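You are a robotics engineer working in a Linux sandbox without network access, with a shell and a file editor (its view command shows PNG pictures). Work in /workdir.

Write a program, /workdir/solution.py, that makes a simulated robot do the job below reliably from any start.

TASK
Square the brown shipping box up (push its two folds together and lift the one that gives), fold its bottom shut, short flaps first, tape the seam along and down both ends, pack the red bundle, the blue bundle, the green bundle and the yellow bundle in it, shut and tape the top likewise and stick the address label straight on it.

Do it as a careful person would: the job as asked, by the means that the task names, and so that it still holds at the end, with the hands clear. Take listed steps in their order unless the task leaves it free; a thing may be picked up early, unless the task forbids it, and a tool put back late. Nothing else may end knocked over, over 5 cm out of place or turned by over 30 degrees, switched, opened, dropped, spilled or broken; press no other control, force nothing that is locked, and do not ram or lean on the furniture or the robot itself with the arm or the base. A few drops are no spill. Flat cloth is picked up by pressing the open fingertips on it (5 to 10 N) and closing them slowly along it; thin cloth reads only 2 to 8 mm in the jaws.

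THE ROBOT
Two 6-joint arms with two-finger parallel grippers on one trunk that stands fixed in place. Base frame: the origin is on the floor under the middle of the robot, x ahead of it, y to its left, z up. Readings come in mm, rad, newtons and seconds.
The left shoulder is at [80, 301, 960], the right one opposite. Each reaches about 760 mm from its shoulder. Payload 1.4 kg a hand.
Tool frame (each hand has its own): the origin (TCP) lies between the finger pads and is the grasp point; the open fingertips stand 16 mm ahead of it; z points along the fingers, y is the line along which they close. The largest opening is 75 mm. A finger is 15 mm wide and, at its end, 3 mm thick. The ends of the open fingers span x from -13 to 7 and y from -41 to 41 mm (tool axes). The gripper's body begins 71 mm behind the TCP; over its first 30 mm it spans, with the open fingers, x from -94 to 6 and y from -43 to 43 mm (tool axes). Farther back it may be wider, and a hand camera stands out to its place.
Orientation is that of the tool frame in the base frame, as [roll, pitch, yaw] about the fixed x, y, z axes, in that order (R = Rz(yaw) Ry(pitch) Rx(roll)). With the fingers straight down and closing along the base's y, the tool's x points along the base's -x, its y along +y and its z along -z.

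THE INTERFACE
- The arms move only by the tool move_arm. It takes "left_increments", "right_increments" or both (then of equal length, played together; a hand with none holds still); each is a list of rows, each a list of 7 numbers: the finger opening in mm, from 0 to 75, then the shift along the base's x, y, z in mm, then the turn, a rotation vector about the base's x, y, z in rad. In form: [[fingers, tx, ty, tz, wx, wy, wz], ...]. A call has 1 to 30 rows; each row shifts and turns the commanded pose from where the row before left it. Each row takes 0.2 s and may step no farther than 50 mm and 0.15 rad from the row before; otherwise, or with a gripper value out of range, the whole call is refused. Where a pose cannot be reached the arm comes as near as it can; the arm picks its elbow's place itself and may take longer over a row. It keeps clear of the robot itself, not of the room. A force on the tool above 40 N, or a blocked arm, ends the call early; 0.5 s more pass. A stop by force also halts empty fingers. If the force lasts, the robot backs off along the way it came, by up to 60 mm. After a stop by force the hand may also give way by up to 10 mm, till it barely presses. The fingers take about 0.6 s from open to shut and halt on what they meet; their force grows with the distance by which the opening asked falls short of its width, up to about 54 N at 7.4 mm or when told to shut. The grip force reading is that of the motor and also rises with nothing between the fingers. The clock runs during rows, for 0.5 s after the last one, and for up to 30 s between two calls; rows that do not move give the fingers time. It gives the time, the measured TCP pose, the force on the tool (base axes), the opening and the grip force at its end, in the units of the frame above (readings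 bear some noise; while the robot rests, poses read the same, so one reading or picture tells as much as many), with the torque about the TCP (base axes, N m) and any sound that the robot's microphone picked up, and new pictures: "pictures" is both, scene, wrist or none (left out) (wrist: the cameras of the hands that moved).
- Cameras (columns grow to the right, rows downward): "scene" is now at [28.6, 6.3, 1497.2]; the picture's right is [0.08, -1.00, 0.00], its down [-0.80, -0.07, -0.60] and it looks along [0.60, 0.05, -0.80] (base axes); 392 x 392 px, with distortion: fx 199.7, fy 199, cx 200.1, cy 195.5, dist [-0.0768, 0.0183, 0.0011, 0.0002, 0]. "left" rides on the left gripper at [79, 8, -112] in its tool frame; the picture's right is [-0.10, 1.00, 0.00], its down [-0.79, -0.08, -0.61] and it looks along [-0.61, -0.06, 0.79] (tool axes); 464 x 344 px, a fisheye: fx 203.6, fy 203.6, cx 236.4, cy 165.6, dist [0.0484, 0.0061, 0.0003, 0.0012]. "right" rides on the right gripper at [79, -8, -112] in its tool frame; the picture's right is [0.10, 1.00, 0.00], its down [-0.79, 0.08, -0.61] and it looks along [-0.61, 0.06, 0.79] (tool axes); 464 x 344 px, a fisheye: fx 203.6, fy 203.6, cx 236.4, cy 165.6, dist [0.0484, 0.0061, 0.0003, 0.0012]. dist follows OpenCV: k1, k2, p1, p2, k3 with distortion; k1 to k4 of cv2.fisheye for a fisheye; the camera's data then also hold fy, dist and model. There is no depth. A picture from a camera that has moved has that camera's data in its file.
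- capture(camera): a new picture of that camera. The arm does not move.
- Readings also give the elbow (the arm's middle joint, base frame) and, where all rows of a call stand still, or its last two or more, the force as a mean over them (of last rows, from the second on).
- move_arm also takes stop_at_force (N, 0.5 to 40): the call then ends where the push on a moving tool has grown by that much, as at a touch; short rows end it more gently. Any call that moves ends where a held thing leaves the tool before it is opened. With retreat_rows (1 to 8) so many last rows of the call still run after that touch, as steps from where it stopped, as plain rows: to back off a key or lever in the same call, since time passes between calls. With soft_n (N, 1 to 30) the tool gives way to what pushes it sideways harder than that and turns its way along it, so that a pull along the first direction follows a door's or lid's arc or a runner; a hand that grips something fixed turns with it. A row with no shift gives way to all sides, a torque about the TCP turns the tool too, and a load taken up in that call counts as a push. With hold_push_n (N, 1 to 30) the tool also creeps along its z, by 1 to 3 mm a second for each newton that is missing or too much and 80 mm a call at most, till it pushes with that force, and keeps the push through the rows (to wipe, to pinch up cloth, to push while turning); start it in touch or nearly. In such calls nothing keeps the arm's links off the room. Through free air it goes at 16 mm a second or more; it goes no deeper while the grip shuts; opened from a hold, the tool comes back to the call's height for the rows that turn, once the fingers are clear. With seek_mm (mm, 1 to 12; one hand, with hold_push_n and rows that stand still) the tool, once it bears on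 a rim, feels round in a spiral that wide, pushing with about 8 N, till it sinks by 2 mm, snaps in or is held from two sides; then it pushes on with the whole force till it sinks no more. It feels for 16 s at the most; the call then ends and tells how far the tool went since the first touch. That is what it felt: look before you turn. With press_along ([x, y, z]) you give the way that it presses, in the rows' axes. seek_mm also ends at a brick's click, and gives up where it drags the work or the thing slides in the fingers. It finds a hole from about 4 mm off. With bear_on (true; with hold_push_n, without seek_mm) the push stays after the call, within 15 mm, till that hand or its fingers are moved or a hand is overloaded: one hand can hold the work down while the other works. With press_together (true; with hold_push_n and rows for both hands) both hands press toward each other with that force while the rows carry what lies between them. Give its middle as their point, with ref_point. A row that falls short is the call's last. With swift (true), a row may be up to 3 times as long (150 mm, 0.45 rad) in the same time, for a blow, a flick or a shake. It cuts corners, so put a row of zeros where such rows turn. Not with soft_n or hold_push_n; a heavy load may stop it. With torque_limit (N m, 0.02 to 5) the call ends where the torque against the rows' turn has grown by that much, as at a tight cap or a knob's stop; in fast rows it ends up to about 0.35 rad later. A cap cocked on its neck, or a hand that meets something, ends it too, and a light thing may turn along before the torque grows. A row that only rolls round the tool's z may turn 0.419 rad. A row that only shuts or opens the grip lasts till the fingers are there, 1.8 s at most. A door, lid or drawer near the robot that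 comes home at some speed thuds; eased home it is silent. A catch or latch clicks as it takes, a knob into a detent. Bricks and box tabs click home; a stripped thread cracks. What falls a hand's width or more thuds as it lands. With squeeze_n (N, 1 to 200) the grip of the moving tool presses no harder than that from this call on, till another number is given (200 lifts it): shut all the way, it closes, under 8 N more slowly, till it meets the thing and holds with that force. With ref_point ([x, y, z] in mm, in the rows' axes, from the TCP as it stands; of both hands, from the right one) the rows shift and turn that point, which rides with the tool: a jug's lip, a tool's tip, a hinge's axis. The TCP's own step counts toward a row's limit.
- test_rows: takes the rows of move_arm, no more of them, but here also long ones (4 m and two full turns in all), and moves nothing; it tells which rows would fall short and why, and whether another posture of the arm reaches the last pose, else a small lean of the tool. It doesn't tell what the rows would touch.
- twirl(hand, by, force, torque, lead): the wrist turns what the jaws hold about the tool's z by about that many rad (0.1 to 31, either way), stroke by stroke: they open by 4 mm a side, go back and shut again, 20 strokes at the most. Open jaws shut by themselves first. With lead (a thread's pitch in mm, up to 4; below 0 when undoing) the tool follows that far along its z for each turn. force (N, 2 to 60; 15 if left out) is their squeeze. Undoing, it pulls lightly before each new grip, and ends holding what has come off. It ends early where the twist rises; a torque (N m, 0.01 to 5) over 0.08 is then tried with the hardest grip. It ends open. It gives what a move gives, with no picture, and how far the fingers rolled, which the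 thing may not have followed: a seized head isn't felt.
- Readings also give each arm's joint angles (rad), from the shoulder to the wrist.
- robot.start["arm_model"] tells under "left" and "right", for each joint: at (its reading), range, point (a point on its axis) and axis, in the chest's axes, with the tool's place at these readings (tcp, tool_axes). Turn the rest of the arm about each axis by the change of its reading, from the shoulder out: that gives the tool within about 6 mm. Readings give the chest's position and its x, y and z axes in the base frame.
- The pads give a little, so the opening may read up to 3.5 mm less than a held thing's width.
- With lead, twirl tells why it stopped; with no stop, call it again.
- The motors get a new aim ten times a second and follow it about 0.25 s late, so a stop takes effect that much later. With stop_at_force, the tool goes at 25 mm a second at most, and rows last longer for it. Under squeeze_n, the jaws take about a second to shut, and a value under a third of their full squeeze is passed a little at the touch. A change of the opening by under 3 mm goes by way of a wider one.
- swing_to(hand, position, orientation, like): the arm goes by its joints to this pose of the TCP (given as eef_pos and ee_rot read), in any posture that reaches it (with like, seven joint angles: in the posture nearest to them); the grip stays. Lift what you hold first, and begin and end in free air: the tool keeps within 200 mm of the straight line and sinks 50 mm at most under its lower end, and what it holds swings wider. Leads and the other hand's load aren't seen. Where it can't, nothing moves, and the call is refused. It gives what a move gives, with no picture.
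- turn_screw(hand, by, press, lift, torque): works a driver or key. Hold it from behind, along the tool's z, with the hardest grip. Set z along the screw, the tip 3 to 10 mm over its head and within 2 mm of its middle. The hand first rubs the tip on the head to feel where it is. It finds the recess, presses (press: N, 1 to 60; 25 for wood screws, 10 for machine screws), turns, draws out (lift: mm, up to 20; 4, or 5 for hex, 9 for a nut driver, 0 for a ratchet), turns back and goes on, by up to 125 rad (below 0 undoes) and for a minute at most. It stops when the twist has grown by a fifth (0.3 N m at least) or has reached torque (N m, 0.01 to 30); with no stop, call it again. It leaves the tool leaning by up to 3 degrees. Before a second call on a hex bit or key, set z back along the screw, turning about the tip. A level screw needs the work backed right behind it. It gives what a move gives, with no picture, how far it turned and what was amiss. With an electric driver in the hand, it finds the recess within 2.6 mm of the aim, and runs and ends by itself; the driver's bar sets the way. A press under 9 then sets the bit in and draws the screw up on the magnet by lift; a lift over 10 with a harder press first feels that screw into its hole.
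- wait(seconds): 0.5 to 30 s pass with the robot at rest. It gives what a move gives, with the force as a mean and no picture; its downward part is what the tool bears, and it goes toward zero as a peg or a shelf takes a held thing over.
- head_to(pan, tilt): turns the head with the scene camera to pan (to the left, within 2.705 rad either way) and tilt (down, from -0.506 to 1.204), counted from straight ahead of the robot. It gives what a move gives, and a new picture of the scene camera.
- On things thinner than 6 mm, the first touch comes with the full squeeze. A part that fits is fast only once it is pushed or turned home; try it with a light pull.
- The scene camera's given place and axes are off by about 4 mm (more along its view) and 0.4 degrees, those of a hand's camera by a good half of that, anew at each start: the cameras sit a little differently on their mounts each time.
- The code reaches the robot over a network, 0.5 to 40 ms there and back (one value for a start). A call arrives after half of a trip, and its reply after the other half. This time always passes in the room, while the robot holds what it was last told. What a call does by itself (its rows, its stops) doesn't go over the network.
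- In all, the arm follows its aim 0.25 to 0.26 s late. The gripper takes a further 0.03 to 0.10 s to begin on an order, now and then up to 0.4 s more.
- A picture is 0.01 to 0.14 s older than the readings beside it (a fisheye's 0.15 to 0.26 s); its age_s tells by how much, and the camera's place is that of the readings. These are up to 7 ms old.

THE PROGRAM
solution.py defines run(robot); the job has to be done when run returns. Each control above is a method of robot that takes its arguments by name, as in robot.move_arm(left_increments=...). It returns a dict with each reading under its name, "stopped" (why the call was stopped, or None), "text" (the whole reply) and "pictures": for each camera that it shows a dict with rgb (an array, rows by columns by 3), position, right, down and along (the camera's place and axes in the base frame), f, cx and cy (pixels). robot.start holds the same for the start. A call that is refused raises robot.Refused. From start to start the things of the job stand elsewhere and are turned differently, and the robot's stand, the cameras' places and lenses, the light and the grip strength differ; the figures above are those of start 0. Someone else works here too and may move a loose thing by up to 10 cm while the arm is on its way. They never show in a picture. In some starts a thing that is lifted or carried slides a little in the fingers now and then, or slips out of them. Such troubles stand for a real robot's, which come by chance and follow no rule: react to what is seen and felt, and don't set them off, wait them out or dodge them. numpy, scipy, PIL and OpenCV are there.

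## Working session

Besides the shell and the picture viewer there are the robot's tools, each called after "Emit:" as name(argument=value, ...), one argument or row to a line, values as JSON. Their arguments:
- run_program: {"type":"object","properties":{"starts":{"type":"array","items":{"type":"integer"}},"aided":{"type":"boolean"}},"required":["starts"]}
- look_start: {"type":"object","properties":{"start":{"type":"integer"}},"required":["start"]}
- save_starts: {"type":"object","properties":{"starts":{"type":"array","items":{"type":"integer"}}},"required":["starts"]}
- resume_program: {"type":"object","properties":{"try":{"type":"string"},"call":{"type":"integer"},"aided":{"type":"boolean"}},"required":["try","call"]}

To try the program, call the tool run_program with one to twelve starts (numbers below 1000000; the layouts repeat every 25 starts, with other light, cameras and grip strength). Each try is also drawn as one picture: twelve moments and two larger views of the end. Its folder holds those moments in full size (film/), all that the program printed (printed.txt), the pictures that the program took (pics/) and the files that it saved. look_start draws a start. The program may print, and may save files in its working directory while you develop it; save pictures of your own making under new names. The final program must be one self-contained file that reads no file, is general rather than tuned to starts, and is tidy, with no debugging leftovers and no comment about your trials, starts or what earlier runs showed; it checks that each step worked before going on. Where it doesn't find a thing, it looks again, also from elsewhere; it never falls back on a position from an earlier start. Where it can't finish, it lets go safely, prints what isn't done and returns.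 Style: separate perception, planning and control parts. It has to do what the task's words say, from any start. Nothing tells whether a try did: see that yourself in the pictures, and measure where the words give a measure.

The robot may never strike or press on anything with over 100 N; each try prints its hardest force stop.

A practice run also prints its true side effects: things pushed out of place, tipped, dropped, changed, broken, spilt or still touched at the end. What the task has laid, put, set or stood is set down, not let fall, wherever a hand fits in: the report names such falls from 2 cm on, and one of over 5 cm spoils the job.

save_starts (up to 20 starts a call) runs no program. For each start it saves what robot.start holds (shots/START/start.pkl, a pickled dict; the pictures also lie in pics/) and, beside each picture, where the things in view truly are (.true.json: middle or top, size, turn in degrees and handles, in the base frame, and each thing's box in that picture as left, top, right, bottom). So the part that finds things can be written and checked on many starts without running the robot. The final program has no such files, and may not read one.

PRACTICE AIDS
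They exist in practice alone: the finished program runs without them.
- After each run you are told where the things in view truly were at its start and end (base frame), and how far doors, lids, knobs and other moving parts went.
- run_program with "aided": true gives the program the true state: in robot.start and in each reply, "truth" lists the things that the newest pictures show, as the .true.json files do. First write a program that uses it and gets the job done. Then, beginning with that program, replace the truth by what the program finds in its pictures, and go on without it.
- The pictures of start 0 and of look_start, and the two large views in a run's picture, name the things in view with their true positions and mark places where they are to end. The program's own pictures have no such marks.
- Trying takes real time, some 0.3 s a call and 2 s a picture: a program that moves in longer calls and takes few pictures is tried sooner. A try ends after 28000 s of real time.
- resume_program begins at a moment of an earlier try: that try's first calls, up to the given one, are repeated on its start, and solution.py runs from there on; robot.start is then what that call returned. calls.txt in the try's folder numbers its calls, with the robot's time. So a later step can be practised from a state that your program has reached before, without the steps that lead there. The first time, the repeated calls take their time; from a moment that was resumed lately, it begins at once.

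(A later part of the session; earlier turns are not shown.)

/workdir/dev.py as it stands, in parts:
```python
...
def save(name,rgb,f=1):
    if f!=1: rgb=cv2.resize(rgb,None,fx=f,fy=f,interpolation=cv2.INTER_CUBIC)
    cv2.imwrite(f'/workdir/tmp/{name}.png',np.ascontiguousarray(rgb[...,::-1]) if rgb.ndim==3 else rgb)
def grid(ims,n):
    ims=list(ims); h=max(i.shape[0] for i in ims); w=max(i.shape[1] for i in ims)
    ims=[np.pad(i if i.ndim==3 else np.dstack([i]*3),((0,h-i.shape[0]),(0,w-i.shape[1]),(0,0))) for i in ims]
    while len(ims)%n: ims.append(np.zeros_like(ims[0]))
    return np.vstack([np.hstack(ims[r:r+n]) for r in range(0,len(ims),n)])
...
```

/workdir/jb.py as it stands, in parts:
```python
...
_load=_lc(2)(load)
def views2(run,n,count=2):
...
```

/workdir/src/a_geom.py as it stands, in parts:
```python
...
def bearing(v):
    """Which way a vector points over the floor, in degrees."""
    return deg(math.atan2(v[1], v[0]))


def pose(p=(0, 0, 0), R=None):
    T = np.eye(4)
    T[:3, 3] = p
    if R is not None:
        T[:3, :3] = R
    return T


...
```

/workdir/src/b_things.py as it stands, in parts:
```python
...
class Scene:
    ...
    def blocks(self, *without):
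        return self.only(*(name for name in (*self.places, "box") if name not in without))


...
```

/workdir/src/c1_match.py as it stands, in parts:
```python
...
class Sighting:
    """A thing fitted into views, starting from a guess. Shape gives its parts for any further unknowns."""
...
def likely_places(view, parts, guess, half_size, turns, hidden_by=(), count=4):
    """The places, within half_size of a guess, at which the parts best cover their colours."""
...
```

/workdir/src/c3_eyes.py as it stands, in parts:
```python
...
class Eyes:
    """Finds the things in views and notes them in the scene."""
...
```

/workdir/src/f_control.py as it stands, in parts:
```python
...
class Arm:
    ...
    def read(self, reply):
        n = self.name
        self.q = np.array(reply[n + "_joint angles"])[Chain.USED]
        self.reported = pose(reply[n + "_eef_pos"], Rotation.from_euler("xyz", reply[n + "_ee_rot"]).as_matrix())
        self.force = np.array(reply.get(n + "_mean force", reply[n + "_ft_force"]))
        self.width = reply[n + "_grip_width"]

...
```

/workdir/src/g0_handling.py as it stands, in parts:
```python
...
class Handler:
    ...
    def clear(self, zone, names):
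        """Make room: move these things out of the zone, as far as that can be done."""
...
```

```bash
cd /workdir && sed -n 270,530p src/g1_job.py; cat src/e1_box.py
```

```text
                self.shift("gun", zone, for_use=True)
        return self.pick("gun", self.plan.take_gun)

    def hold_down(self, plan, newtons):
        self.left.push_point = NAIL
        touch, foot = plan.touches[0], self.scene.box.foot
        ajar = self.scene.box.upper != Carton.SHUT
        self.rig.move({self.left: [touch.at(foot, 0.65), (touch.at(foot, 0.35), -EZ * 6 * ajar),
                                   (touch.at(foot), -EZ * 10 * ajar), (touch.at(foot), -EZ * newtons)]}, 8, rest=2)
        self.scene.box = self.scene.box.changed(upper=Carton.SHUT)

    def roll(self, *stops, step=7):
        """Take the roller through stops (along the seam, height, tilt, push along, push down); tell what was heard."""
        box, arm = self.scene.box, self.right
        self.rig.heard, arm.push_point = "", apply(inv(arm.grasp), ROLLER)
        lane = box.foot @ pose(EY * (self.lane + self.steering))
        self.rig.move({arm: [(lane @ rolling(box, *stop) @ arm.grasp, -ahead * lane[:3, 0] - down * EZ)
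                             for *stop, ahead, down in stops]}, step, rest=2)
        return self.rig.heard

    def lay(self, along_seam, tilt):
        """Roll on along the lid. If the tape isn't heard coming off the roll, press harder and a little to either side."""
        arm, lane = self.right, self.lane
        for self.lane, push in ((lane, 9), (lane + 7, 10), (lane - 7, 11), (lane, 11)):
            heard = self.roll((along_seam, 12, tilt, 0, push))
            if "snap" in heard:
                raise Trouble("the tape parted too early")
            astray = apply(inv(self.scene.box.foot) @ arm.pose @ inv(arm.grasp), ROLLER)[1] - self.lane
            self.steering -= np.clip(0.7 * astray, -5, 5)
            if "rip" in heard:
                return

    def tape(self):
        """Lay one strip up the far end, along the seam and down the near end."""
        if self.seam_is_taped():
            return
        self.bring_box(self.plan.taping_feet, (32, 0.15) if self.plan.can_tape() else (5, 0.03))
        if not self.right.thing:
            self.take_gun()
        self.start_strip()
        self.finish_strip()
        self.park(self.left)
        self.set_aside(self.right)
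        if not self.seam_is_taped():
            raise Trouble("the tape doesn't cover the whole seam")

    def seam_is_taped(self):
        """Whether it is, all along. Even a bit of tape at its far end keeps the flaps shut."""
        self.scene.box = self.scene.box.changed(upper=Carton.AJAR)
        self.park(*self.arms)
        self.scene.box = self.scene.box.changed(upper=Carton.SHUT)
        self.locate("box")
        taped = self.eyes.tape(self.views()[0], self.scene.box)
        if not taped[1:4].all():
            self.scene.box = self.scene.box.changed(upper=Carton.AJAR)
        return taped.mean() > 0.9 and taped[-1]

    def start_strip(self):
        """While the left hand holds the flaps down, roll up the far end and a short way along the seam."""
        rig, right = self.rig, self.right
        rig.travel({right: self.scene.box.foot @ shifted(rolling(self.scene.box, -168, 20, 78), (0, -60, 0)) @ right.grasp})
        self.hold_down(self.approach("box", self.plan.hold), 17)
        self.locate("box", self.left)
        self.check_grasp(right)
        self.lane = self.steering = 0
        self.roll((-165, 10, 87, 0, 0), (-160, -46, 87, 0, 0), step=20)
        rig.settle(right)
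        for self.lane, height, push in ((1, -46, 6.5), (1, -38, 7.5), (-11, -40, 7.5), (13, -40, 7.5)):
            if "rip" in self.roll((-148, height, 87, 0, 0), (-136, height, 87, 0, 0), (-136, height, 87, push, 0)):
                break
        else:
            raise Trouble("the tape doesn't take hold on the box's end")
        self.roll((-136, -17, 87, 6.5, 0), (-136, -16, 87, 0, 0))
        self.steering = 7
        self.roll((-140, -4, 85, 0, 0), (-140, 30, 70, 0, 0), (-110, 32, 58, 0, 0), (-110, 20, 55, 0, 0),
                  (-110, 12, 55, 0, 1), (-110, 12, 55, 0, 9), step=12)
        self.lay(-64, 55)
        self.roll((-68, 12, 55, 0, 3))

    def finish_strip(self):
        """The left hand makes way and holds the box beside the seam; roll on, down the near end, and part the tape."""
        rig, left, foot = self.rig, self.left, self.scene.box.foot
        beside = self.plan.hold(beside=True)
        rig.move({left: [(shifted(left.goal, foot[:3, :3] @ way), -EZ * newtons)
                         for way, newtons in (((-8, 0, 0), 3), ((-45, 15, 8), 0), ((-55, 120, 35), 0))]}, 20)
        left.grip = beside.touches[0].width
        rig.travel({left: beside.touches[0].at(foot, 1)})
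        self.hold_down(beside, 10)
        for along_seam, tilt in ((0, 50), (55, 46), (110, 42)):
            self.lay(along_seam, tilt)
        self.steering *= 0.4
        self.roll((116, 14, 40, 0, 2), (135, 14, 40, 0, 0), (155, 10, 40, 0, 0), (150, -14, 40, 0, 0))
        rig.press({left: -17 * EZ})
        self.roll((136, -14, 40, 0, 0), (136, -14, 40, -7, 0))
        for self.lane, push in ((self.lane, 7), (self.lane + 8, 8.5), (self.lane - 8, 8.5)):
            if "rip" in self.roll((136, -56, 40, -push, 0)):
                break
        else:
            raise Trouble("the tape doesn't stick to the box's near end")
        self.roll((136, -56, 40, 0, 0))
        rig.move({self.right: self.plan.parting()}, 15)
        rig.withdraw(left, (0, 40, 60))

    def gun_is_back(self, *arms):
        self.locate("gun", *arms)
        return near(self.scene.frame("gun"), self.gun_home, 40, 0.25)

    def put_gun_back(self):
        self.park(*self.arms)
        if self.gun_is_back():
            return
        self.locate("box")
        if not self.plan.gun_returns(self.gun_home):
            self.tip(0, self.plan.feet(0, aside=70))
        plan = self.pick("gun", lambda: self.plan.move("gun", self.plan.gun_returns(self.gun_home)))
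        self.put(self.right, plan.way[0])
        if not self.gun_is_back(self.right):
            raise Trouble("the tape gun isn't back in its place")
        self.park(*self.arms)

    def lay_ready(self, name):
        """Shift a bundle to where it can be taken for packing. If it is hemmed in, first shift what lies nearest."""
        zone = [Block(self.plan.packing_place, (290, 240, 400))]
        with suppress(NoRoom):
            return self.shift(name, zone, for_use=True)
        for neighbour in self.plan.neighbours(name):
            with suppress(NoRoom):
                if neighbour == "box":
                    self.swing(self.plan.feet(0, aside=-25)[0][0])
                else:
                    self.shift(neighbour, zone + [Drum(self.scene.frame(name), (260, 260, 200))])
                return self.shift(name, zone, for_use=True)
        raise Trouble(f"the {NAMES[name]} is out of the hand's reach")

    def pack(self, name):
        self.park(*self.arms)
        if self.scene.knows(name) or not self.slipped_in(name):
            self.take_bundle(name)
            self.lower_bundle(name)
        self.loose.remove(name)

    def slipped_in(self, name):
        """Whether a bundle that was lost on the way lies in the box."""
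        self.locate("box")
        with suppress(NoRoom):
            self.rig.travel({self.left: self.plan.peering()})
            self.eyes.packed(name, self.rig.view("left"))
        self.park(self.left)
        return name in self.scene.packed

    def take_bundle(self, name):
        for _ in range(6):
            self.bring_box([(self.plan.packing_place, 0)])
            with suppress(NoRoom):
                return self.pick(name, self.plan.take_for_packing, name)
            self.lay_ready(name)
        raise Trouble(f"the {NAMES[name]} can't be taken so that it fits into the box")

    def lower_bundle(self, name):
        rig, arm = self.rig, self.left
        rig.travel({arm: self.scene.box.foot @ choose(self.plan.lowering(arm.grasp), "lower the bundle")[0]})
        self.locate("box", arm)
        way = [self.scene.box.foot @ T for T in choose(self.plan.lowering(arm.grasp), "lower the bundle")]
        rig.move({arm: way[0]})
        rig.settle(arm)
        rig.move({arm: way[1:-1]}, 20, rest=1)
        rig.settle(arm, rounds=1)
        rig.move({arm: shifted(way[-1], -EZ)}, 10, rest=2)
        place = arm.pose @ inv(arm.grasp)
        self.release(arm, arm.width + 10)
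        rig.move({arm: way[-2::-1]}, 20, rest=1)
        if not self.eyes.packed(name, rig.view(arm.name), pose(place[:3, 3], rz(bearing(place[:3, 0])))):
            raise Trouble(f"the {NAMES[name]} doesn't show in the box")

    def label(self):
        """Peel the label off its feeder and stick it on one half of the lid, along the seam."""
        if not self.label_spot:
            if not self.right.thing:
                self.peel()
            self.stick()
        self.press_label(*self.label_spot)
        self.locate("box")
        wanted = self.scene.box.foot @ self.scene.box.lid @ pose(EY * self.label_spot[0])
        seen = self.eyes.label(self.views(), wanted)
        if seen is None or gap(seen, wanted)[0] > 40:
            self.label_spot = None
            raise Trouble("the label doesn't show on the lid")
        if gap(seen, wanted)[1] > rad(10):
            raise Spoilt("the label isn't straight")

    def peel(self):
        rig, arm = self.rig, self.right
        self.park(*self.arms)
        self.locate("box")
        for _ in range(3):
            if not self.plan.label_plans(self.scene.box, self.plan.peelings("gun")):
                self.tip(0, self.plan.label_feet())
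                self.locate("box")
        for remedy in (self.put_gun_back, partial(self.shift, "gun", [Drum(self.scene.frame("feeder"), (420, 420, 200))])):
            if not self.plan.label_plans(self.scene.box, self.plan.peelings()):
                with suppress(NoRoom):
                    remedy()
        plan = self.approach("feeder", self.plan.take_label)
        self.reach(plan, self.scene.frame("feeder"), step=8, rest=1)
        rig.settle(arm)
        rig.jaws({arm: SHUT}, rows=5)
        rig.move({arm: [shifted(arm.goal, EZ * up) for up in (8, 50, 110)]}, 7)
        arm.carry("label", plan.result)
        if not self.eyes.label_taken(self.views(arm)):
            arm.carry(None)
            raise Trouble("the label is still on its feeder")

    def stick(self):
        """Lay the label's far end on the lid, and hold it there while the jaws slide off."""
        rig, left, right, box, grasp = self.rig, self.left, self.right, self.scene.box, self.right.grasp
        side, slope, turn = best_few(self.plan.sticking(box, grasp), 1, -np.inf)[0][1]
        rig.travel({right: laying(box, side, slope, 110) @ grasp,
                    left: self.plan.smoothing(30, side + 120, turn).at(box.foot, 2)})
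        self.locate("box", left)
        box = self.scene.box
        rig.move({right: laying(box, side, slope, 100) @ grasp})
        rig.settle(right)
        rig.move({right: [laying(box, side, slope, h) @ grasp for h in (70, 55, 40, 28, 15)]}, 5, rest=2)
        self.smooth(30, side, turn)
        right.carry(None)
        self.label_spot = side, turn
        rig.jaws({right: 8}, rows=4)
        for stop, step in zip(slipping_off(right.goal), (4, 10)):
            rig.move({right: stop}, step, rest=1)
        rig.withdraw(left, EZ * 40)

    def press_label(self, side, turn):
        self.park(*self.arms)
        self.rig.travel({self.left: self.plan.smoothing(0, side, turn).at(self.scene.box.foot, 1)})
        for x in (0, -32):
            self.smooth(x, side, turn)
        self.rig.withdraw(self.left, EZ * 50)
        self.park(self.left)

    def smooth(self, *spot):
        arm, touch, foot = self.left, self.plan.smoothing(*spot), self.scene.box.foot
        arm.grip, arm.push_point = touch.width, NAIL
        self.rig.move({arm: [(arm.goal, EASE), shifted(arm.goal, EZ * 25 * arm.push.any()), touch.at(foot, 1)]}, 15)
        self.rig.move({arm: [touch.at(foot), (touch.at(foot), -9 * EZ)]}, 6, rest=4)


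def run(robot):
    job = Job(robot)
    steps = job.steps()
    for k, (_, step, *args) in enumerate(steps):
        try:
            job.attempt(step, *args)
        except Exception as trouble:        # whatever it is, the hands must not stay on the work
            print(f"Giving up: {trouble}. Not done: {'; '.join(s[0] for s in steps[k:])}.")
            job.let_go()
            return
    print("The box is packed, taped and labelled.")
# ============================================================================
# Planning: squaring and turning the box
# ============================================================================
FOLD_STOP = placed((-20, 207, -1), rx(-40) @ DOWN, TIP)     # the shut left hand at the flat box's left fold
FOLD_FINGER = vec(0, -OPEN / 2, 16)                         # the right hand's fingertip behind the right fold


def fold_lift(shear, up=0.0):
    """The open right hand astride the right fold, in the flat box's frame, when the box is raised to that shear."""
    c, s = math.cos(rad(shear)), math.sin(rad(shear))
    point = (np.interp(shear, (30, 90), (-20, -8)), -35 - 170 * c - 4 * s,
             up + 170 * s - np.interp(shear, (14, 40), (5, 13)))
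    return placed(point, ry(-np.interp(shear, (30, 90), (0, 30))) @ rx(13) @ DOWN, FOLD_FINGER)


def lifting(flat, shear, newtons=0.0, down=0.0, up=0.0):
    """The right hand's pose and push at the fold of a box that lay flat there."""
    return flat.foot @ fold_lift(shear, up), flat.foot[:3, :3] @ (0, newtons, -down)


def bracing(flat, newtons):
    """The left hand's pose and push against it."""
    return flat.foot @ FOLD_STOP, flat.foot[:3, :3] @ (0, -newtons, -3 - newtons / 20)


class BoxPlanner(TablePlanner):
    """Adds what is done to the box as a whole."""

    def squaring(self):
        box = self.scene.box
        flat = inv(box.foot) @ box.raised(Carton.FLAT).foot
        return Plan([Touch(self.left, flat @ shifted(FOLD_STOP, EY * 10), SHUT, (0, 5, 60)),
                     Touch(self.right, flat @ shifted(fold_lift(box.shear), EY * -10), OPEN, (0, 0, 70))])

    def squaring_place(self):
        """Where the flat box is best squared up."""
        now, fixed = self.scene.box.foot, self.scene.only(*self.FIXED)
        nearest = max(440, self.scene.places["table"][0, 3] + 100)
        options = []
        for x, y, yaw in product((0, 20, 40), range(-80, 101, 20), (0, 8)):
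            foot = pose((nearest + x, y, TABLE), rz(yaw))
            room = clearance(apply(np.array(between(now, foot, 6)), footprint(FLAT_BOX.parts)), 0, fixed)
            if room[1:].min() > min(room[0] - 1, 10):
                options.append((foot, 0.02 * gap(now, foot)[0] + 0.03 * (x + abs(y + 20)) + 0.3 * yaw, [
                    Sweep(self.left, [foot @ FOLD_STOP], SHUT, fixed),
                    Sweep(self.right, [foot @ fold_lift(a) for a in (2, 30, 60, 90, 115, 138)], OPEN, fixed)]))
        return choose(options, "square the box up")

    @property
    def folding_place(self):
        return pose((max(self.station[0], 458), -5, TABLE), rz(-78))

    def work_zone(self):
        """The part of the table that the box and the hands need once it is square."""
        return [Drum(self.station, (350, 350, 200)), Block(self.station + (20, 0, 0), (180, 480, 200)),
                Block(self.folding_place, (265, 195, 200))]

    def squaring_zone(self, foot):
        flat = [Block(frame, (290, 425, 200)) for frame in between(self.scene.box.foot, foot, 5)[1:]]
        hands = [Block(foot @ pose((-15, 265, 0)), (220, 120, 200)), Block(foot @ pose((0, -235, 0)), (180, 60, 200))]
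        return flat + hands + self.turning_zone(foot @ FLAT_BOX.raised(90).foot)

    @staticmethod
    def turning_zone(foot):
        return [Block(foot @ pose((-20, 0, 0)), (115, 630, 200))]

    def slide(self, foot):
        """Both hands press on the flat box and draw it to a place."""
        now = self.scene.box.foot
        way = between(now, foot, 5)

        def options(arm):
            for x, y, pitch, turn in product((0, -35), (110, 150), (20, 28, GRIPPING), (0, -25 * arm.side)):
                point = (x, y * arm.side, 11 - 3 * arm.side * y / 205)
                touch = Touch(arm, placed(point, rz(turn) @ ry(-pitch) @ DOWN, NAIL), 40)
                touch.away[2] += 170 * math.sin(rad(self.scene.box.shear - Carton.FLAT))
                poses = [touch.at(now, 1), *(touch.at(frame) for frame in way), touch.at(foot, 1)]
                yield touch, 0.05 * (pitch + abs(x)), self.sweeps(arm, poses, touch.width, "box")

        return Plan([choose(options(arm), "slide the flat box") for arm in (self.left, self.right)], way[1:])

    def feet(self, yaw, aside=0.0, ahead=0.0):
        """Places at and about the station, with their costs."""
        return [(pose(self.station + (x + ahead, y + aside, 0), rz(yaw)), 0.2 * math.hypot(x, y))
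                for x, y in ((0, 0), (-20, 0), (20, 0), (0, -30), (0, 30))]

    def turn(self, angle, feet):
        for _, plan in sorted(self.turns(self.scene.box, angle, feet), key=lambda o: -o[0]):
            return plan
        raise NoRoom("there is no room or reach to turn the box")

    def turning_feet(self, ends):
        """Where the box could stand for a quarter turn."""
        return [(foot, cost) for foot, cost in self.feet(0) + self.feet(0, aside=70)
                if any(self.turns(self.scene.box.changed(foot=foot), 90, ends))]

    def turns(self, box, angle, feet):
        """Ways (merit, plan) to squeeze the box, tip it away from the robot by the angle, and set it on a foot.

        The hands take it near the side that goes up, so that it hangs right even if it pivots on the fingertips.
        """
        depth, half, _ = np.abs(box.stance) @ (box.LENGTH, box.WIDTH, box.HEIGHT - box.CARD) / 2
        middle = apply(box.middle, EZ * 13.5 * ((box.lower == box.SHUT) * 2.3 - (box.upper == box.SHUT)))
        if angle:
            middle -= (min(60, depth - 15), 0, 4)
        shares = np.linspace(0, 1, 7)
        for (foot, cost), pivot in product(feet, (0, 10, 20) if angle else [0]):
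            boxes = [box.changed(foot=blend(box.foot, foot, s), stance=ry(angle * s) @ box.stance) for s in shares]
            resting = [b.foot @ b.middle @ inv(box.middle) @ placed(middle, ry(-pivot * s), middle)
                       for b, s in zip(boxes, shares)]
            way = [box.foot, *(shifted(frame, EZ * 14 * (angle > 0)) for frame in resting), resting[-1]]
            best = [best_few(self.squeezes(arm, middle + EY * half * arm.side, way, angle), 1)
                    for arm in (self.left, self.right)]
            room = clearance(apply(np.array(way[2:]), footprint(box.parts)), 0, self.scene.blocks("box", "table")).min()
            if all(best) and room > 3:
                (a, left), (b, right) = best[0][0], best[1][0]
                yield min(a, b, room) - cost - pivot / 2, Plan([left, right], way[1:], boxes[-1].settled())

    def squeezes(self, arm, point, way, angle):
        manners = [(pitch, -EX, NAIL, abs(pitch - 23)) for pitch in (10, 15, 19, 23, 27, 33, 42, 55)]
        if not angle:
            manners += [(pitch, EX, KNUCKLE, 0) for pitch in (30, 45, 60, 75, 90)]
        for slant, (pitch, camera, edge, cost) in product((20, 27, GRIPPING, 44)[:3 if angle else 4], manners):
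            fingers = (math.sin(rad(slant)), -arm.side * math.cos(rad(slant)), 0)
            axes = ry(pitch) @ rx(3 * arm.side * (angle > 0)) @ aim(fingers, camera)
            touch = Touch(arm, placed(point, axes, edge), 20 if angle else 66, (0, 30 * arm.side, 0))
            poses = [touch.at(way[0], 1), *(touch.at(frame) for frame in way), touch.at(way[-1], 1)]
            yield touch, 0.1 * (abs(slant - 31) + (cost if angle else 90 - pitch)) + 12 * (slant > GRIPPING), [
                *self.sweeps(arm, poses, touch.width, "box"),
                Sweep(arm, poses[1:2], touch.width, self.scene.only("box"), allow=ROOMY)]
```

```bash
cd /workdir && cat exp/drop.py; cat > tmp/d.py <<'E'
exec(open('/workdir/jb.py').read())
for run in ('065_start0','065_start2'):
    L=_load(run)
    print([(r['n'],r.get('tag'),list(r['pictures'])) for r in L[-14:]])
    n=[r['n'] for r in L if r.get('tag')=='fallen'][0]
    job,vs=views2(run,n,1); sc=job.scene
    print(vs[0].camera if hasattr(vs[0],'camera') else '', vs[0].pose.round(2), {k:v[:3,3].round() for k,v in sc.places.items()}, vs[0].clear.mean())
    print([x for x in L[-1].get('truth') or [] if 'gun' in x['name']])
E
python3 tmp/d.py; cat src/c0_view.py
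```

```text
def drop(job):
    R=np.random.default_rng(int(abs(PROXY.start['left_eef_pos'][0])*10+abs(PROXY.start['right_eef_pos'][1])*1000))
    rig,a=job.rig,job.right
    job.take_gun()
    box=Carton(job.plan.taping_feet[0][0],upper=Carton.AJAR,lower=[Carton.OPEN,Carton.SHUT][R.integers(2)])
    goal=box.foot@shifted(rolling(box,-168,20,78),(0,-60,0))@a.grasp
    track=route(a,a.aimed,a.solve(goal),job.scene.blocks('box')+[p.at(box.foot) for p in box.parts])
    if track is None: track=route(a,a.aimed,a.solve(goal),job.scene.blocks())
    n=int(len(track)*R.uniform(.3,.75))
    rig.play({a:list(zip(track[1:n]))}); G=a.pose@inv(a.grasp); print('drop',n,len(track),G[:3,3],G[:3,0],G[:3,2])
    rig.jaws({a:21},rows=5); job.release(a,40); job.let_go(); snap('fallen'); tell('blue tape gun'); print(PROXY.truth['blue tape gun']['handles'])
def main(P):
    job=jobrun(P,0,0); drop(job)
[(56, None, ['right']), (57, None, []), (58, None, []), (59, None, []), (60, None, []), (61, None, []), (62, None, []), (63, None, []), (64, None, []), (65, None, []), (66, None, []), (67, None, []), (68, None, []), (69, 'fallen', ['scene'])]
scene [[  -0.     -0.84    0.55   24.64]
 [  -1.      0.     -0.     -0.59]
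 [  -0.     -0.55   -0.84 1494.85]
 [   0.      0.      0.      1.  ]] {'table': array([304., -48., 740.]), 'leaflet': array([778., -15., 740.]), 'feeder': array([ 560., -484.,  815.]), 'red': array([509., 285., 757.]), 'blue': array([384., 472., 757.]), 'green': array([695., 239., 757.]), 'yellow': array([545., 420., 757.])} 0.9238728654727197
[]
[(54, None, []), (55, None, []), (56, None, []), (57, None, []), (58, None, []), (59, None, []), (60, None, []), (61, None, []), (62, None, []), (63, None, []), (64, None, []), (65, None, []), (66, None, []), (67, 'fallen', ['scene'])]
scene [[  -0.     -0.84    0.54   29.4 ]
 [  -1.      0.     -0.     -0.9 ]
 [   0.     -0.54   -0.84 1492.9 ]
 [   0.      0.      0.      1.  ]] {'table': array([259.,   4., 740.]), 'leaflet': array([ 624., -100.,  740.]), 'feeder': array([ 496., -425.,  815.]), 'red': array([524., 386., 757.]), 'blue': array([326., 364., 757.]), 'green': array([538., 267., 757.]), 'yellow': array([429., 490., 757.])} 0.9145473240316535
[]
# ============================================================================
# Perception: pictures and colours
# ============================================================================
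COLOURS = {"brown": (33, 0.03, 0.27), "orange": (30, 0.25, 0.5), "red": (3, 0.05, 0.55), "yellow": (53, 0.05, 0.45),
           "green": (122, 0.03, 0.3), "blue": (-143, 0.03, 0.4)}    # hue; saturation from none to all of it


def ramp(value, none, full):
    return np.clip((value - none) / (full - none), 0, 1)


def lookup(image, pixels):
    return cv2.remap(image, pixels.astype(np.float32), None, cv2.INTER_LINEAR)


def chroma(rgb):
    """Hue and saturation, as a complex number."""
    r, g, b = np.moveaxis(rgb, -1, 0)
    return (2 * r - g - b + 1.732j * (g - b)) / (r + g + b + 12)


def likeness(rgb, colour, level=1.0):
    """How much (0 to 1) each pixel shows of a colour. Level is the brightness of the surroundings."""
    tint = chroma(rgb)
    if colour in COLOURS:
        hue, none, full = COLOURS[colour]
        tint = tint * np.exp(-1j * rad(hue))
        share = ramp(tint.real, none, full) * ramp(np.abs(tint.imag) - 0.15 * tint.real, 0.08, 0.03)
    else:
        limits = (1.05, 1.4) if colour == "white" else (0.95, 0.65)
        share = ramp(rgb.mean(-1) / level, *limits) * ramp(np.abs(tint), 0.3, 0.15)
    return share.astype(np.float32)


class View:
    """One picture with its lens and its camera's pose."""

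    def __init__(self, picture, camera="scene"):
        self.camera, self.q = camera, None
        self.rgb = np.asarray(picture["rgb"], np.uint8)
        U, _, Vt = np.linalg.svd(np.column_stack([picture[k] for k in ("right", "down", "along")]))
        self.pose = self.nominal = pose(picture["position"], U @ Vt)
        self.focal = vec(picture["f"], picture.get("fy", picture["f"]))
        self.centre = vec(picture["cx"], picture["cy"])
        self.fisheye = picture.get("model") == "fisheye"
        self.dist = np.r_[picture.get("dist", []), np.zeros(5)][:5]
        self.clear = np.zeros(self.rgb.shape[:2], np.uint8)     # where the robot doesn't hide the room
        cv2.circle(self.clear, tuple(self.centre.astype(int)), 228 if self.fisheye else 1000, 1, -1)

    def _bend(self, xy):
        k1, k2, p1, p2, k3 = self.dist
        x, y = xy[..., 0], xy[..., 1]
        r2 = np.minimum(x * x + y * y, 4.0)
        g = 1 + r2 * (k1 + r2 * (k2 + r2 * k3))
        return np.stack([x * g + 2 * p1 * x * y + p2 * (r2 + 2 * x * x),
                         y * g + p1 * (r2 + 2 * y * y) + 2 * p2 * x * y], -1)

    def _fish(self, a):
        k, a2 = self.dist, a * a
        return a * (1 + a2 * (k[0] + a2 * (k[1] + a2 * (k[2] + a2 * k[3]))))

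    def project(self, points, camera=None):
        c = apply(inv(self.pose if camera is None else camera), points)
        if self.fisheye:
            r = np.maximum(np.hypot(c[..., 0], c[..., 1]), 1e-9)
            xy = c[..., :2] * (self._fish(np.arctan2(r, c[..., 2])) / r)[..., None]
        else:
            xy = self._bend(c[..., :2] / np.maximum(c[..., 2:], 1.0))
        return xy * self.focal + self.centre

    def sample(self, points, image=None):
        """The picture's values at a grid of points in space."""
        return lookup(self.rgb if image is None else image, self.project(points))

    def hide(self, middles, radii, margin=9.0):
        """Blank out what balls in space cover."""
        local = apply(inv(self.pose), middles)
        far = np.linalg.norm(local, axis=1)
        seen = (far > radii + 50) & (local[:, 2] > 0.3 * far)
        sizes = (radii + margin) * self.focal[0] / (far if self.fisheye else np.maximum(local[:, 2], 1) * 0.85)
        for pixel, size in zip(self.project(middles[seen]).round().astype(int), sizes[seen]):
            cv2.circle(self.clear, tuple(pixel), int(size), 0, -1)
        self.clear = cv2.morphologyEx(self.clear, cv2.MORPH_OPEN, np.ones((7, 7)))

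    @cached_property
    def balanced(self):
        """The picture without its colour cast."""
        rgb = self.rgb.astype(np.float32)
        pixels = rgb[(rgb.max(-1) < 245) & (rgb.min(-1) > 55)][::7]
        tint = chroma(pixels)
        grey = np.abs(tint) <= np.percentile(np.abs(tint), 30)
        for _ in range(4):
            grey = np.abs(tint - tint[grey].mean()) <= max(0.06, np.percentile(np.abs(tint - tint[grey].mean()), 10))
        cast = pixels[grey].mean(0) * np.float32([0.98, 1.0, 1.025])
        return rgb * (cast.mean() / cast)


class Patch:
    """A view redrawn on the x-y plane of a frame."""

    def __init__(self, view, frame, half_size, pitch, hidden_by=()):
        self.frame, self.pitch = frame, pitch
        self.corner, self.eye = -np.array(half_size, float), apply(inv(frame), view.pose[:3, 3])
        x, y = np.meshgrid(*(np.arange(-h, h, pitch) for h in half_size))
        pixels = view.project(apply(frame, np.dstack([x, y, 0 * x])))
        self.rgb, self.clear = lookup(view.balanced, pixels), lookup(view.clear, pixels)
        for block in hidden_by:
            self.paint(self.clear, block.corners(), 0)
        self.level = np.median(self.rgb[self.clear > 0].mean(-1)) + 1 if self.clear.any() else 1.0

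    def paint(self, canvas, corners, value):
        """Draw the outline of a convex body, as far as it lies ahead of the camera."""
        rays = apply(inv(self.frame), corners) - self.eye
        depth = -rays[:, 2:] - 25
        if depth.min() < 0:
            ahead = depth[:, 0] > 0
            a, b, da, db = rays[ahead, None], rays[~ahead], depth[ahead, None], depth[~ahead]
            rays = np.vstack([rays[ahead], *(a + (b - a) * da / (da - db))])
        if len(rays):
            pixels = (self.eye[:2] - rays[:, :2] * self.eye[2] / rays[:, 2:] - self.corner) / self.pitch
            cv2.fillConvexPoly(canvas, cv2.convexHull(np.round(pixels * 16).astype(np.int32)), value, shift=4)

    def evidence(self, colour):
        """For (over 0) or against this colour; 0 where the view is hidden. White in shadow looks like the table."""
        against, favour = (-0.15, 0.4) if colour == "white" else (-1, 1)
        return (against + (favour - against) * likeness(self.rgb, colour, self.level)) * self.clear
```

```bash
cd /workdir && cat > tmp/d.py <<'E'
exec(open('/workdir/jb.py').read())
ims=[]
for run in ('065_start0','065_start2'):
    L=_load(run)
    n=[r['n'] for r in L if r.get('tag')=='fallen'][0]
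    job,vs=views2(run,n,1); sc=job.scene
    print(L[-1].keys(), sc.gun_stance)
    parts, others = sc.parts('gun'), sc.blocks('gun', "table")
    middle, half, turns = Eyes.REGIONS['gun']
    around= sc.places["table"] @ pose(middle)
    for g in likely_places(vs[0], parts, around, half, turns, others):
        s=Sighting(vs, lambda: parts, g, others); print(g[:3,3].round(), round(bearing(g[:3,0])), s.worth, s.shown)
    ims.append(vs[0].rgb)
save('a',grid(ims,2),1.5)
E
python3 tmp/d.py; tail -n 5 runs/065_start0/out.txt
```

```text
dict_keys(['stopped', 'text', 'taken', 'truth', 'pictures', 'call', 'kw', 'n', 'real', 'tag', 'state']) 0
[ 552. -120.  769.] -130 0.6992276238073603 0.4836179049377019
[ 484. -104.  769.] -100 0.6994219653179191 0.4620431115276476
[ 416. -124.  769.] -70 0.6962593516209477 0.4713896457765668
[ 600. -168.  769.] -160 0.6992049469964664 0.48118279569892475
dict_keys(['stopped', 'text', 'taken', 'truth', 'pictures', 'call', 'kw', 'n', 'real', 'tag', 'state']) 0
[ 588. -375.  769.] 59 0.5759497599488147 0.3131647364689199
[ 740. -311.  769.] 140 0.24806149231346078 0.16232258064516128
[ 756. -243.  769.] 170 0.2754990685720307 0.17761116856256462
[ 736. -179.  769.] -161 0.2269443699069301 0.15286624203821655
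drop 11 21 [ 529.8 -223.1  993.9] [-0.3 -0.6 -0.7] [-0.5 -0.5  0.7]
[69] t=109.4 fallen: 
    blue tape gun centre=[492.0, -210.0, 778.0] size=[307.0, 125.0, 58.0] yaw=-101.0 tilt=4 foot_top_z=[738.0, 817.0] stale=1
[[494.0, -115.0, 784.0]]
END call 69 real 203 cpu 18
```

View /workdir/tmp/a.png

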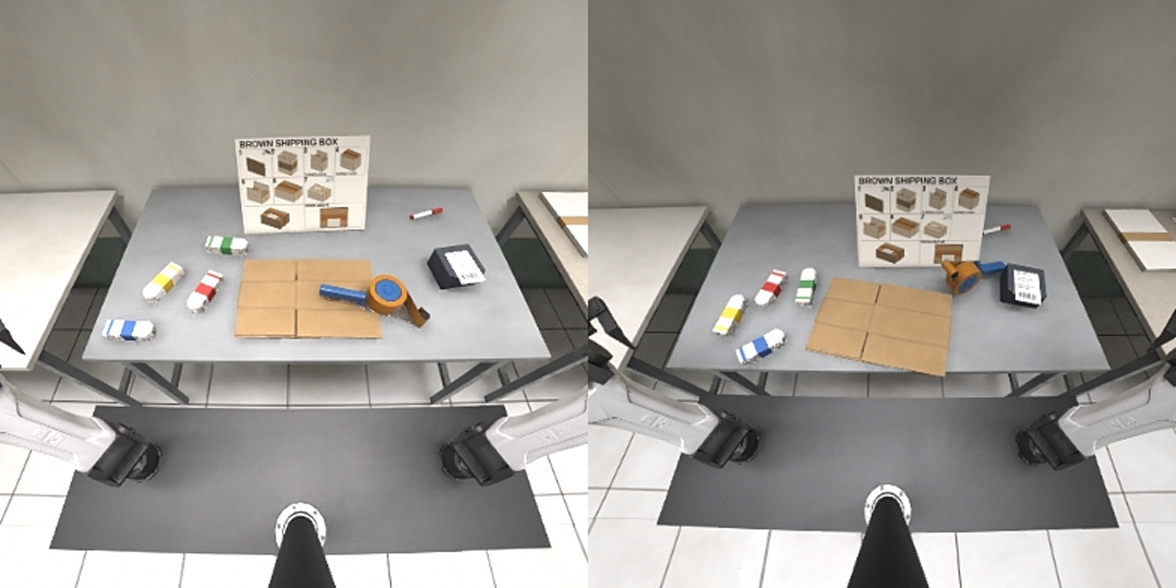

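```bash
cd /workdir && cat src/e2_top.py | grep -n "gun" ; grep -n "def placed" -A6 src/a_geom.py; grep -n "def gun_returns" -A14 src/e2_top.py; cat fake.py | head -150
```

```text
23:    """The tape gun, with its roller that far toward the robot from the lid's middle, and that high over it."""
89:        """At the station, or so far to its left that the gun finds room beside the box."""
92:            if len(self.free_places("gun", [Block(feet[0][0], (270, 200, 400))], True, ("box", *BUNDLES))) > 8:
112:        """From the foot of the tape's near end, the gun draws away till the tape parts."""
115:            guns = [rolling(box, 160, -58, 42), shifted(rolling(box, far, -40, tilt), EY * aside)]
116:            way = between(*(box.foot @ gun @ arm.grasp for gun in guns), 4)
151:    def gun_returns(self, home):
153:                if self.room_at(footprint(PARTS["gun"]), [nudged(home, x, y, 0)], self.scene.blocks("gun", "table")) > 6]
185:                *self.sweeps(self.right, poses, 8, "box", "gun"), low, pressing, Meeting(low, pressing)]
199:        peelings = self.peelings("gun", "box")
81:def placed(point, R, local):
82-    """The pose with axes R that puts its own point `local` at `point`."""
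83-    return pose(np.asarray(point, float) - R @ np.asarray(local, float), R)
84-
85-
86-def aim(z, x):
87-    """Tool axes with the fingers along z and the camera side toward x."""
151:    def gun_returns(self, home):
152-        return [(nudged(home, x, y, 0), 0.3 * math.hypot(x, y)) for x, y in product((-18, 0, 18), (-22, 0, 22))
153-                if self.room_at(footprint(PARTS["gun"]), [nudged(home, x, y, 0)], self.scene.blocks("gun", "table")) > 6]
154-
155-    def peeling(self, manner, without):
156-        """Options for taking the label. The steeper the hand, the wider it opens to get a finger under it."""
157-        feeder = self.scene.frame("feeder")
158-        for pitch in (15, 22, 28, 35, 42):
159-            local = label_grasp(*manner, pitch)
160-            touch = Touch(self.right, local, 22 + 0.65 * pitch, -34 * local[:3, 2])
161-            poses = touch.way_in(feeder)
162-            yield touch, 0.5 * (pitch - 15), [
163-                *self.sweeps(self.right, poses + [shifted(poses[-1], EZ * 110)], touch.width, "feeder", *without),
164-                Sweep(self.right, poses, touch.width, self.scene.only("feeder")[:1], allow=4, gain=5)]
165-
# planning check with an ideal robot and ideal eyes: fake.py LAYOUTS...
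exec(open('/workdir/dev.py').read())
import time,traceback
class Fake:
    Refused=RuntimeError
    def __init__(f): s=f.start=start(0); f.r=dict(s); f.C=chains(); f.m={h:np.array(s[h+'_joint angles'])[Chain.USED] for h in HANDS}; f.t=0
    def wait(f,seconds): f.t+=seconds; return f.r
    def head_to(f,**k): return f.r
    def swing_to(f,**k): f.r.update(stopped=None); return f.r
    fault=None; calls=0; shear=42
    def move_arm(f,**k):
        before={h:a.q.copy() for h,a in f.rig.arms.items()}; r=f.move0(**k); f.calls+=1
        if f.fault and k and f.fault(f):
            h=[h for h in HANDS if h+'_increments' in k][-1]; a=f.rig.arms[h]; r['stopped']=f'stopped ({h} hand): force'; r['heard']=''
            st=[x for x in traceback.extract_stack() if 'src/g' in x.filename]; f.last='>'.join(x.name+str(x.lineno) for x in st[1:])
            if a.load and f.R.random()<.6:
                T=a.goal@inv(a.grasp); P=pose((*T[:2,3],TABLE+(29 if a.thing=='gun' else 17)),rz(bearing(T[:3,0]))); S=f.rig.scene
                if (clearance(apply(P,footprint(PARTS[a.thing])),0,S.blocks('table'))>3 and S.only('table')[0].distance(apply(P,(60*(a.thing=='gun'),0,-35)))<0) or a.thing!='gun' and (np.abs((inv(S.box.foot)@P)[:2,3])<(100,70)).all():
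                    r['stopped']=f'stopped ({h} hand): the held thing left'; f.dropped[a.thing]=P; f.last+=' DROP'
        return r
    def move0(f,**k):
        for h,a in f.rig.arms.items():
            f.r[h+'_joint angles']=list(np.insert(a.aimed,2,0)); w=a.grip; S=f.rig.scene
            if w==0:
                n=a.thing or min(S.places,key=lambda n:gap(S.places[n],a.goal)[0])
                w=Handler.GRIPPED[n][0] if n in Handler.GRIPPED and (a.thing or gap(S.places[n],a.goal)[0]<70) else 2.6
            f.r[h+'_grip_width']=w
        f.t+=.5+.2*max(len(k.get(h+'_increments',[])) for h in HANDS); f.r.update(text='',stopped=None,heard='rip'); return f.r
def jitter(S,seed):
    R=np.random.default_rng(seed)
    for n in NAMES:
        old=S.frame(n)
        for _ in range(30):
            d=R.uniform(-1,1,3)*((45,45,90) if n in BUNDLES else (25,25,8)); S.put(n,nudged(old,*d))
            P=apply(S.frame(n),footprint(S.parts(n)))
            if clearance(P,0,S.blocks(n,'table'))>12 and (S.only('table')[0].distance(P*(1,1,0)+(0,0,735))<0).all() and np.hypot(*(S.frame(n)[:2,3]-(60,300 if n in BUNDLES else -300)))<700: break
        else: S.put(n,old)
def rich(x):
    if isinstance(x,dict):
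        d={k:rich(v) for k,v in x.items() if k!='__class'}
        if '__class' not in x: return d
        c=globals()[x['__class']]; o=c.__new__(c); o.__dict__.update(d); return o
    return type(x)(rich(v) for v in x) if isinstance(x,(list,tuple)) else x
def restore(job,run,call):
    L=[r for r in load(run) if r['n']<=call]; st=rich(pickle.loads(L[-1]['state']))
    for a in job.arms: a.__dict__.update(st[a.name])
    job.rig.head_mount=st['head']; job.scene.__dict__.update(st['scene']); job.__dict__.update(st['job']); return L
def go(i,seed=0,show=None,at=None):
    S=layout(i); f=Fake(); job=Job(f); f.rig=job.rig
    if seed: jitter(S,seed*100+i)
    job.scene.__dict__.update(S.__dict__); job.gun_home=S.places['gun']; sc=job.scene
    R=np.random.default_rng(i+seed*100)
    for a in job.arms: a.offsets=np.radians([.4,.4,.6,2.5,1,3])*R.normal(size=6); a.shift=R.normal(size=3)*(8,3,3)
    job.views=lambda *a,**k:[]; job.eyes.find=lambda n,v,*a,**k:sc.knows(n); log=[]
    def shear(v,g): sc.box=g[0] if g[0].upright else g[0].raised(f.shear) if g[0].shear>60 else g[-1]; return sc.box.shear
    job.eyes.shear=shear; exec(open('/workdir/fake_eyes.py').read(),globals(),locals())
    for m in('pick','drag'):
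        def w(n,*a,_f=getattr(job,m),_m=m,**k): r=_f(n,*a,**k); log.append(_m[0]+':'+n[:3] if _m=='pick' or n=='box' else 'RAKE%.0f'%deg(math.acos(-a[0].touches[0].local[2,2]))); return r
        setattr(job,m,w)
    def _st(_f=job.stick):
        g=job.right.grasp; log.append('L(%d %.0f y%.0f %s)'%(np.sign(g[1,0]),bearing(g[:3,2]),sc.box.yaw,_bf(job.plan.sticking(sc.box,g),1,-99)[0][1])) if os.environ.get('LAB') else 0; return _f()
    job.stick=_st
    play=job.rig.play; warn={}
    def checked(tracks,*a,**k):
        st=[x for x in traceback.extract_stack() if 'src/' in x.filename]; n=max(map(len,tracks.values()))
        if st[-1].name!='travel':
            Q={a:np.array([tracks[a][min(i,len(tracks[a])-1)][0] if a in tracks else a.aimed for i in range(n)])[::-3] for a in job.arms}
            w={'apart':arms_apart(job.left,Q[job.left],job.right,Q[job.right]).min()}
            for a in tracks:
                p,r=a.outline(Q[a]); w[a.name[0]+'slack']=deg(a.chain.slack(Q[a]).min())-1; w[a.name[0]+'body']=arm_clearance(a,Q[a],[]).min()-5
                for nm in sc.places:
                    if nm!='table' and gap(sc.places[nm],a.goal)[0]>110: w[a.name[0]+nm]=clearance(p,r,sc.only(nm)).min()
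            g=[x for x in st if 'src/g' in x.filename]; g=([x for x in g if 'g1' in x.filename][-1:] or g[1:2])+g[-1:]
            for key,v in w.items():
                if v<0: key=f'{g[0].name}{g[0].lineno}.{g[1].name}:{key}'; warn[key]=min(warn.get(key,0),round(v))
        return play(tracks,*a,**k) if False else play(tracks,**k)
    job.rig.play=checked
    job.rig.view=lambda *a,**k:None
    job.park(*job.arms); t0=time.process_time(); res='ok'; ims=[topview(sc,f'{i}/{seed}')]
    first,last=int(os.environ.get('FROM',1)),int(os.environ.get('TO',99)); ck=lambda k:f'/workdir/tmp/ck/{i}_{seed}_{k}.pkl'
    while first>1 and not os.path.exists(ck(first)): first-=1
    if first>1:
        A,s,j,f.r,f.t=pickle.load(open(ck(first),'rb')); sc.__dict__.update(s); job.__dict__.update(j)
        for a,d in zip(job.arms,A): a.__dict__.update(d)
    if os.environ.get('SCATTER'):
        R=np.random.default_rng(i+1000*int(os.environ['SCATTER'])); ck=lambda k:'/dev/null'
        for n in BUNDLES:
            old=sc.frame(n)
            for _ in range(50):
                sc.put(n,nudged(old,*(rz(R.uniform(0,360))@EX*R.uniform(50,100))[:2],R.uniform(-60,60))); P=apply(sc.frame(n),footprint(PARTS[n]))
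                if clearance(P,0,sc.blocks(n,'table')+[Block(job.plan.packing_place,(250,180,300))])>4 and (sc.only('table')[0].distance(P*(1,1,0)+(0,0,735))<0).all() and np.hypot(*(sc.frame(n)[:2,3]-(60,300)))<720: break
            else: sc.put(n,old)
        ims=[topview(sc,str(i))]
    if at: restore(job,at[0],int(at[1])); first=int(at[2]); i=at[0]; f.move_arm()
    for k,(what,step,*args) in enumerate(job.steps()):
        if first<=k<=last:
            pickle.dump(([a.__dict__ for a in job.arms],sc.__dict__,{k:v for k,v in job.__dict__.items() if not callable(v) and k not in('rig','left','right','scene','eyes','plan','arms')},{k:v for k,v in f.r.items() if k!='pictures'},f.t),open(ck(k),'wb'))
            if os.environ.get('INJECT'):
                f.R=np.random.default_rng([int(os.environ['INJECT']),k,i if not at else 0]); n=f.calls+f.R.integers(1,[0,45,16,10,40,50,35,30,20,20,20,45,50,40,18][k]); f.fault=lambda f:f.calls==n; f.last=''
            try: job.attempt(step,*args) if f.fault else step(*args)
            except Trouble as e:
                res=f'FAIL {k} {what}: {e} @'+'<'.join(x.name+str(x.lineno) for x in traceback.extract_tb(e.__traceback__)[:0:-1] if 'src/g' in x.filename)+f' box{sc.box.foot[:2,3].round()} {sc.box.yaw:.0f}'+(' AFTER '+f.last if f.fault else '')
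                if 'room or reach' in str(e) and os.environ.get('WHY'):
                    for opts in FAILED[-int(os.environ['WHY']):]:
                        rank=sorted(((min(min(s.reach(),s.room()) for s in sw),n) for n,(_,_,sw) in enumerate(opts[:300])),reverse=True)
                        for v,n in rank[:2]:
                            m,s=min(enumerate(opts[n][2]),key=lambda s:min(s[1].reach(),s[1].room())); res+=f'\n    {s.arm.name} opt{n} sweep{m} {v:.0f} '+culprit(s,sc)
                    res+='\n   '
                if 'free way' in str(e):
                    arm,a,b,o,op=ROUTES[-1]
                    for q in(a,b): res+=f'\n    {arm.name} {arm.pose_at(q)[:3,3].round()} q{np.degrees(q).round()} '+culprit(Sweep(arm,[arm.pose_at(q)],None,[],None),sc)+(f' apart {arms_apart(arm,q[None],o,op[None])}' if o else '')
                break
            if show==k: ims.append(topview(sc,what))
    print(f'{i}/{seed}',res,*log,warn or '',f't={f.t:.0f} cpu={time.process_time()-t0:.0f}',flush=True)
    if res!='ok': ims.append(topview(sc,'FAIL',dots=[a.outline(a.aimed)[0] for a in job.arms]))
    return job,(ims if len(ims)>1 else [])
FAILED=[]; _bf=best_few; os.makedirs('/workdir/tmp/ck',exist_ok=True)
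_rt=route; ROUTES=[]
def route(arm,a,b,blocks,other=None,op=None):
    r=_rt(arm,a,b,blocks,other,op)
    if r is None: ROUTES.append((arm,a,b,other,op))
    return r
def best_few(o,*a):
    o=list(o); r=_bf(o,*a)
    if not r: FAILED.append(o); del FAILED[:-10]
    return r
def one(a): return go(0,at=a.split(':'))[1] if ':' in a else go(*map(int,a.split('/')),show=int(os.environ.get('SHOW',-1)))[1]
if __name__=='__main__':
    import multiprocessing as mp
    ims=sum(mp.Pool(2).map(one,sys.argv[1:],1),[])
    if ims: save('a',grid(ims[-16:],4),.85)
```

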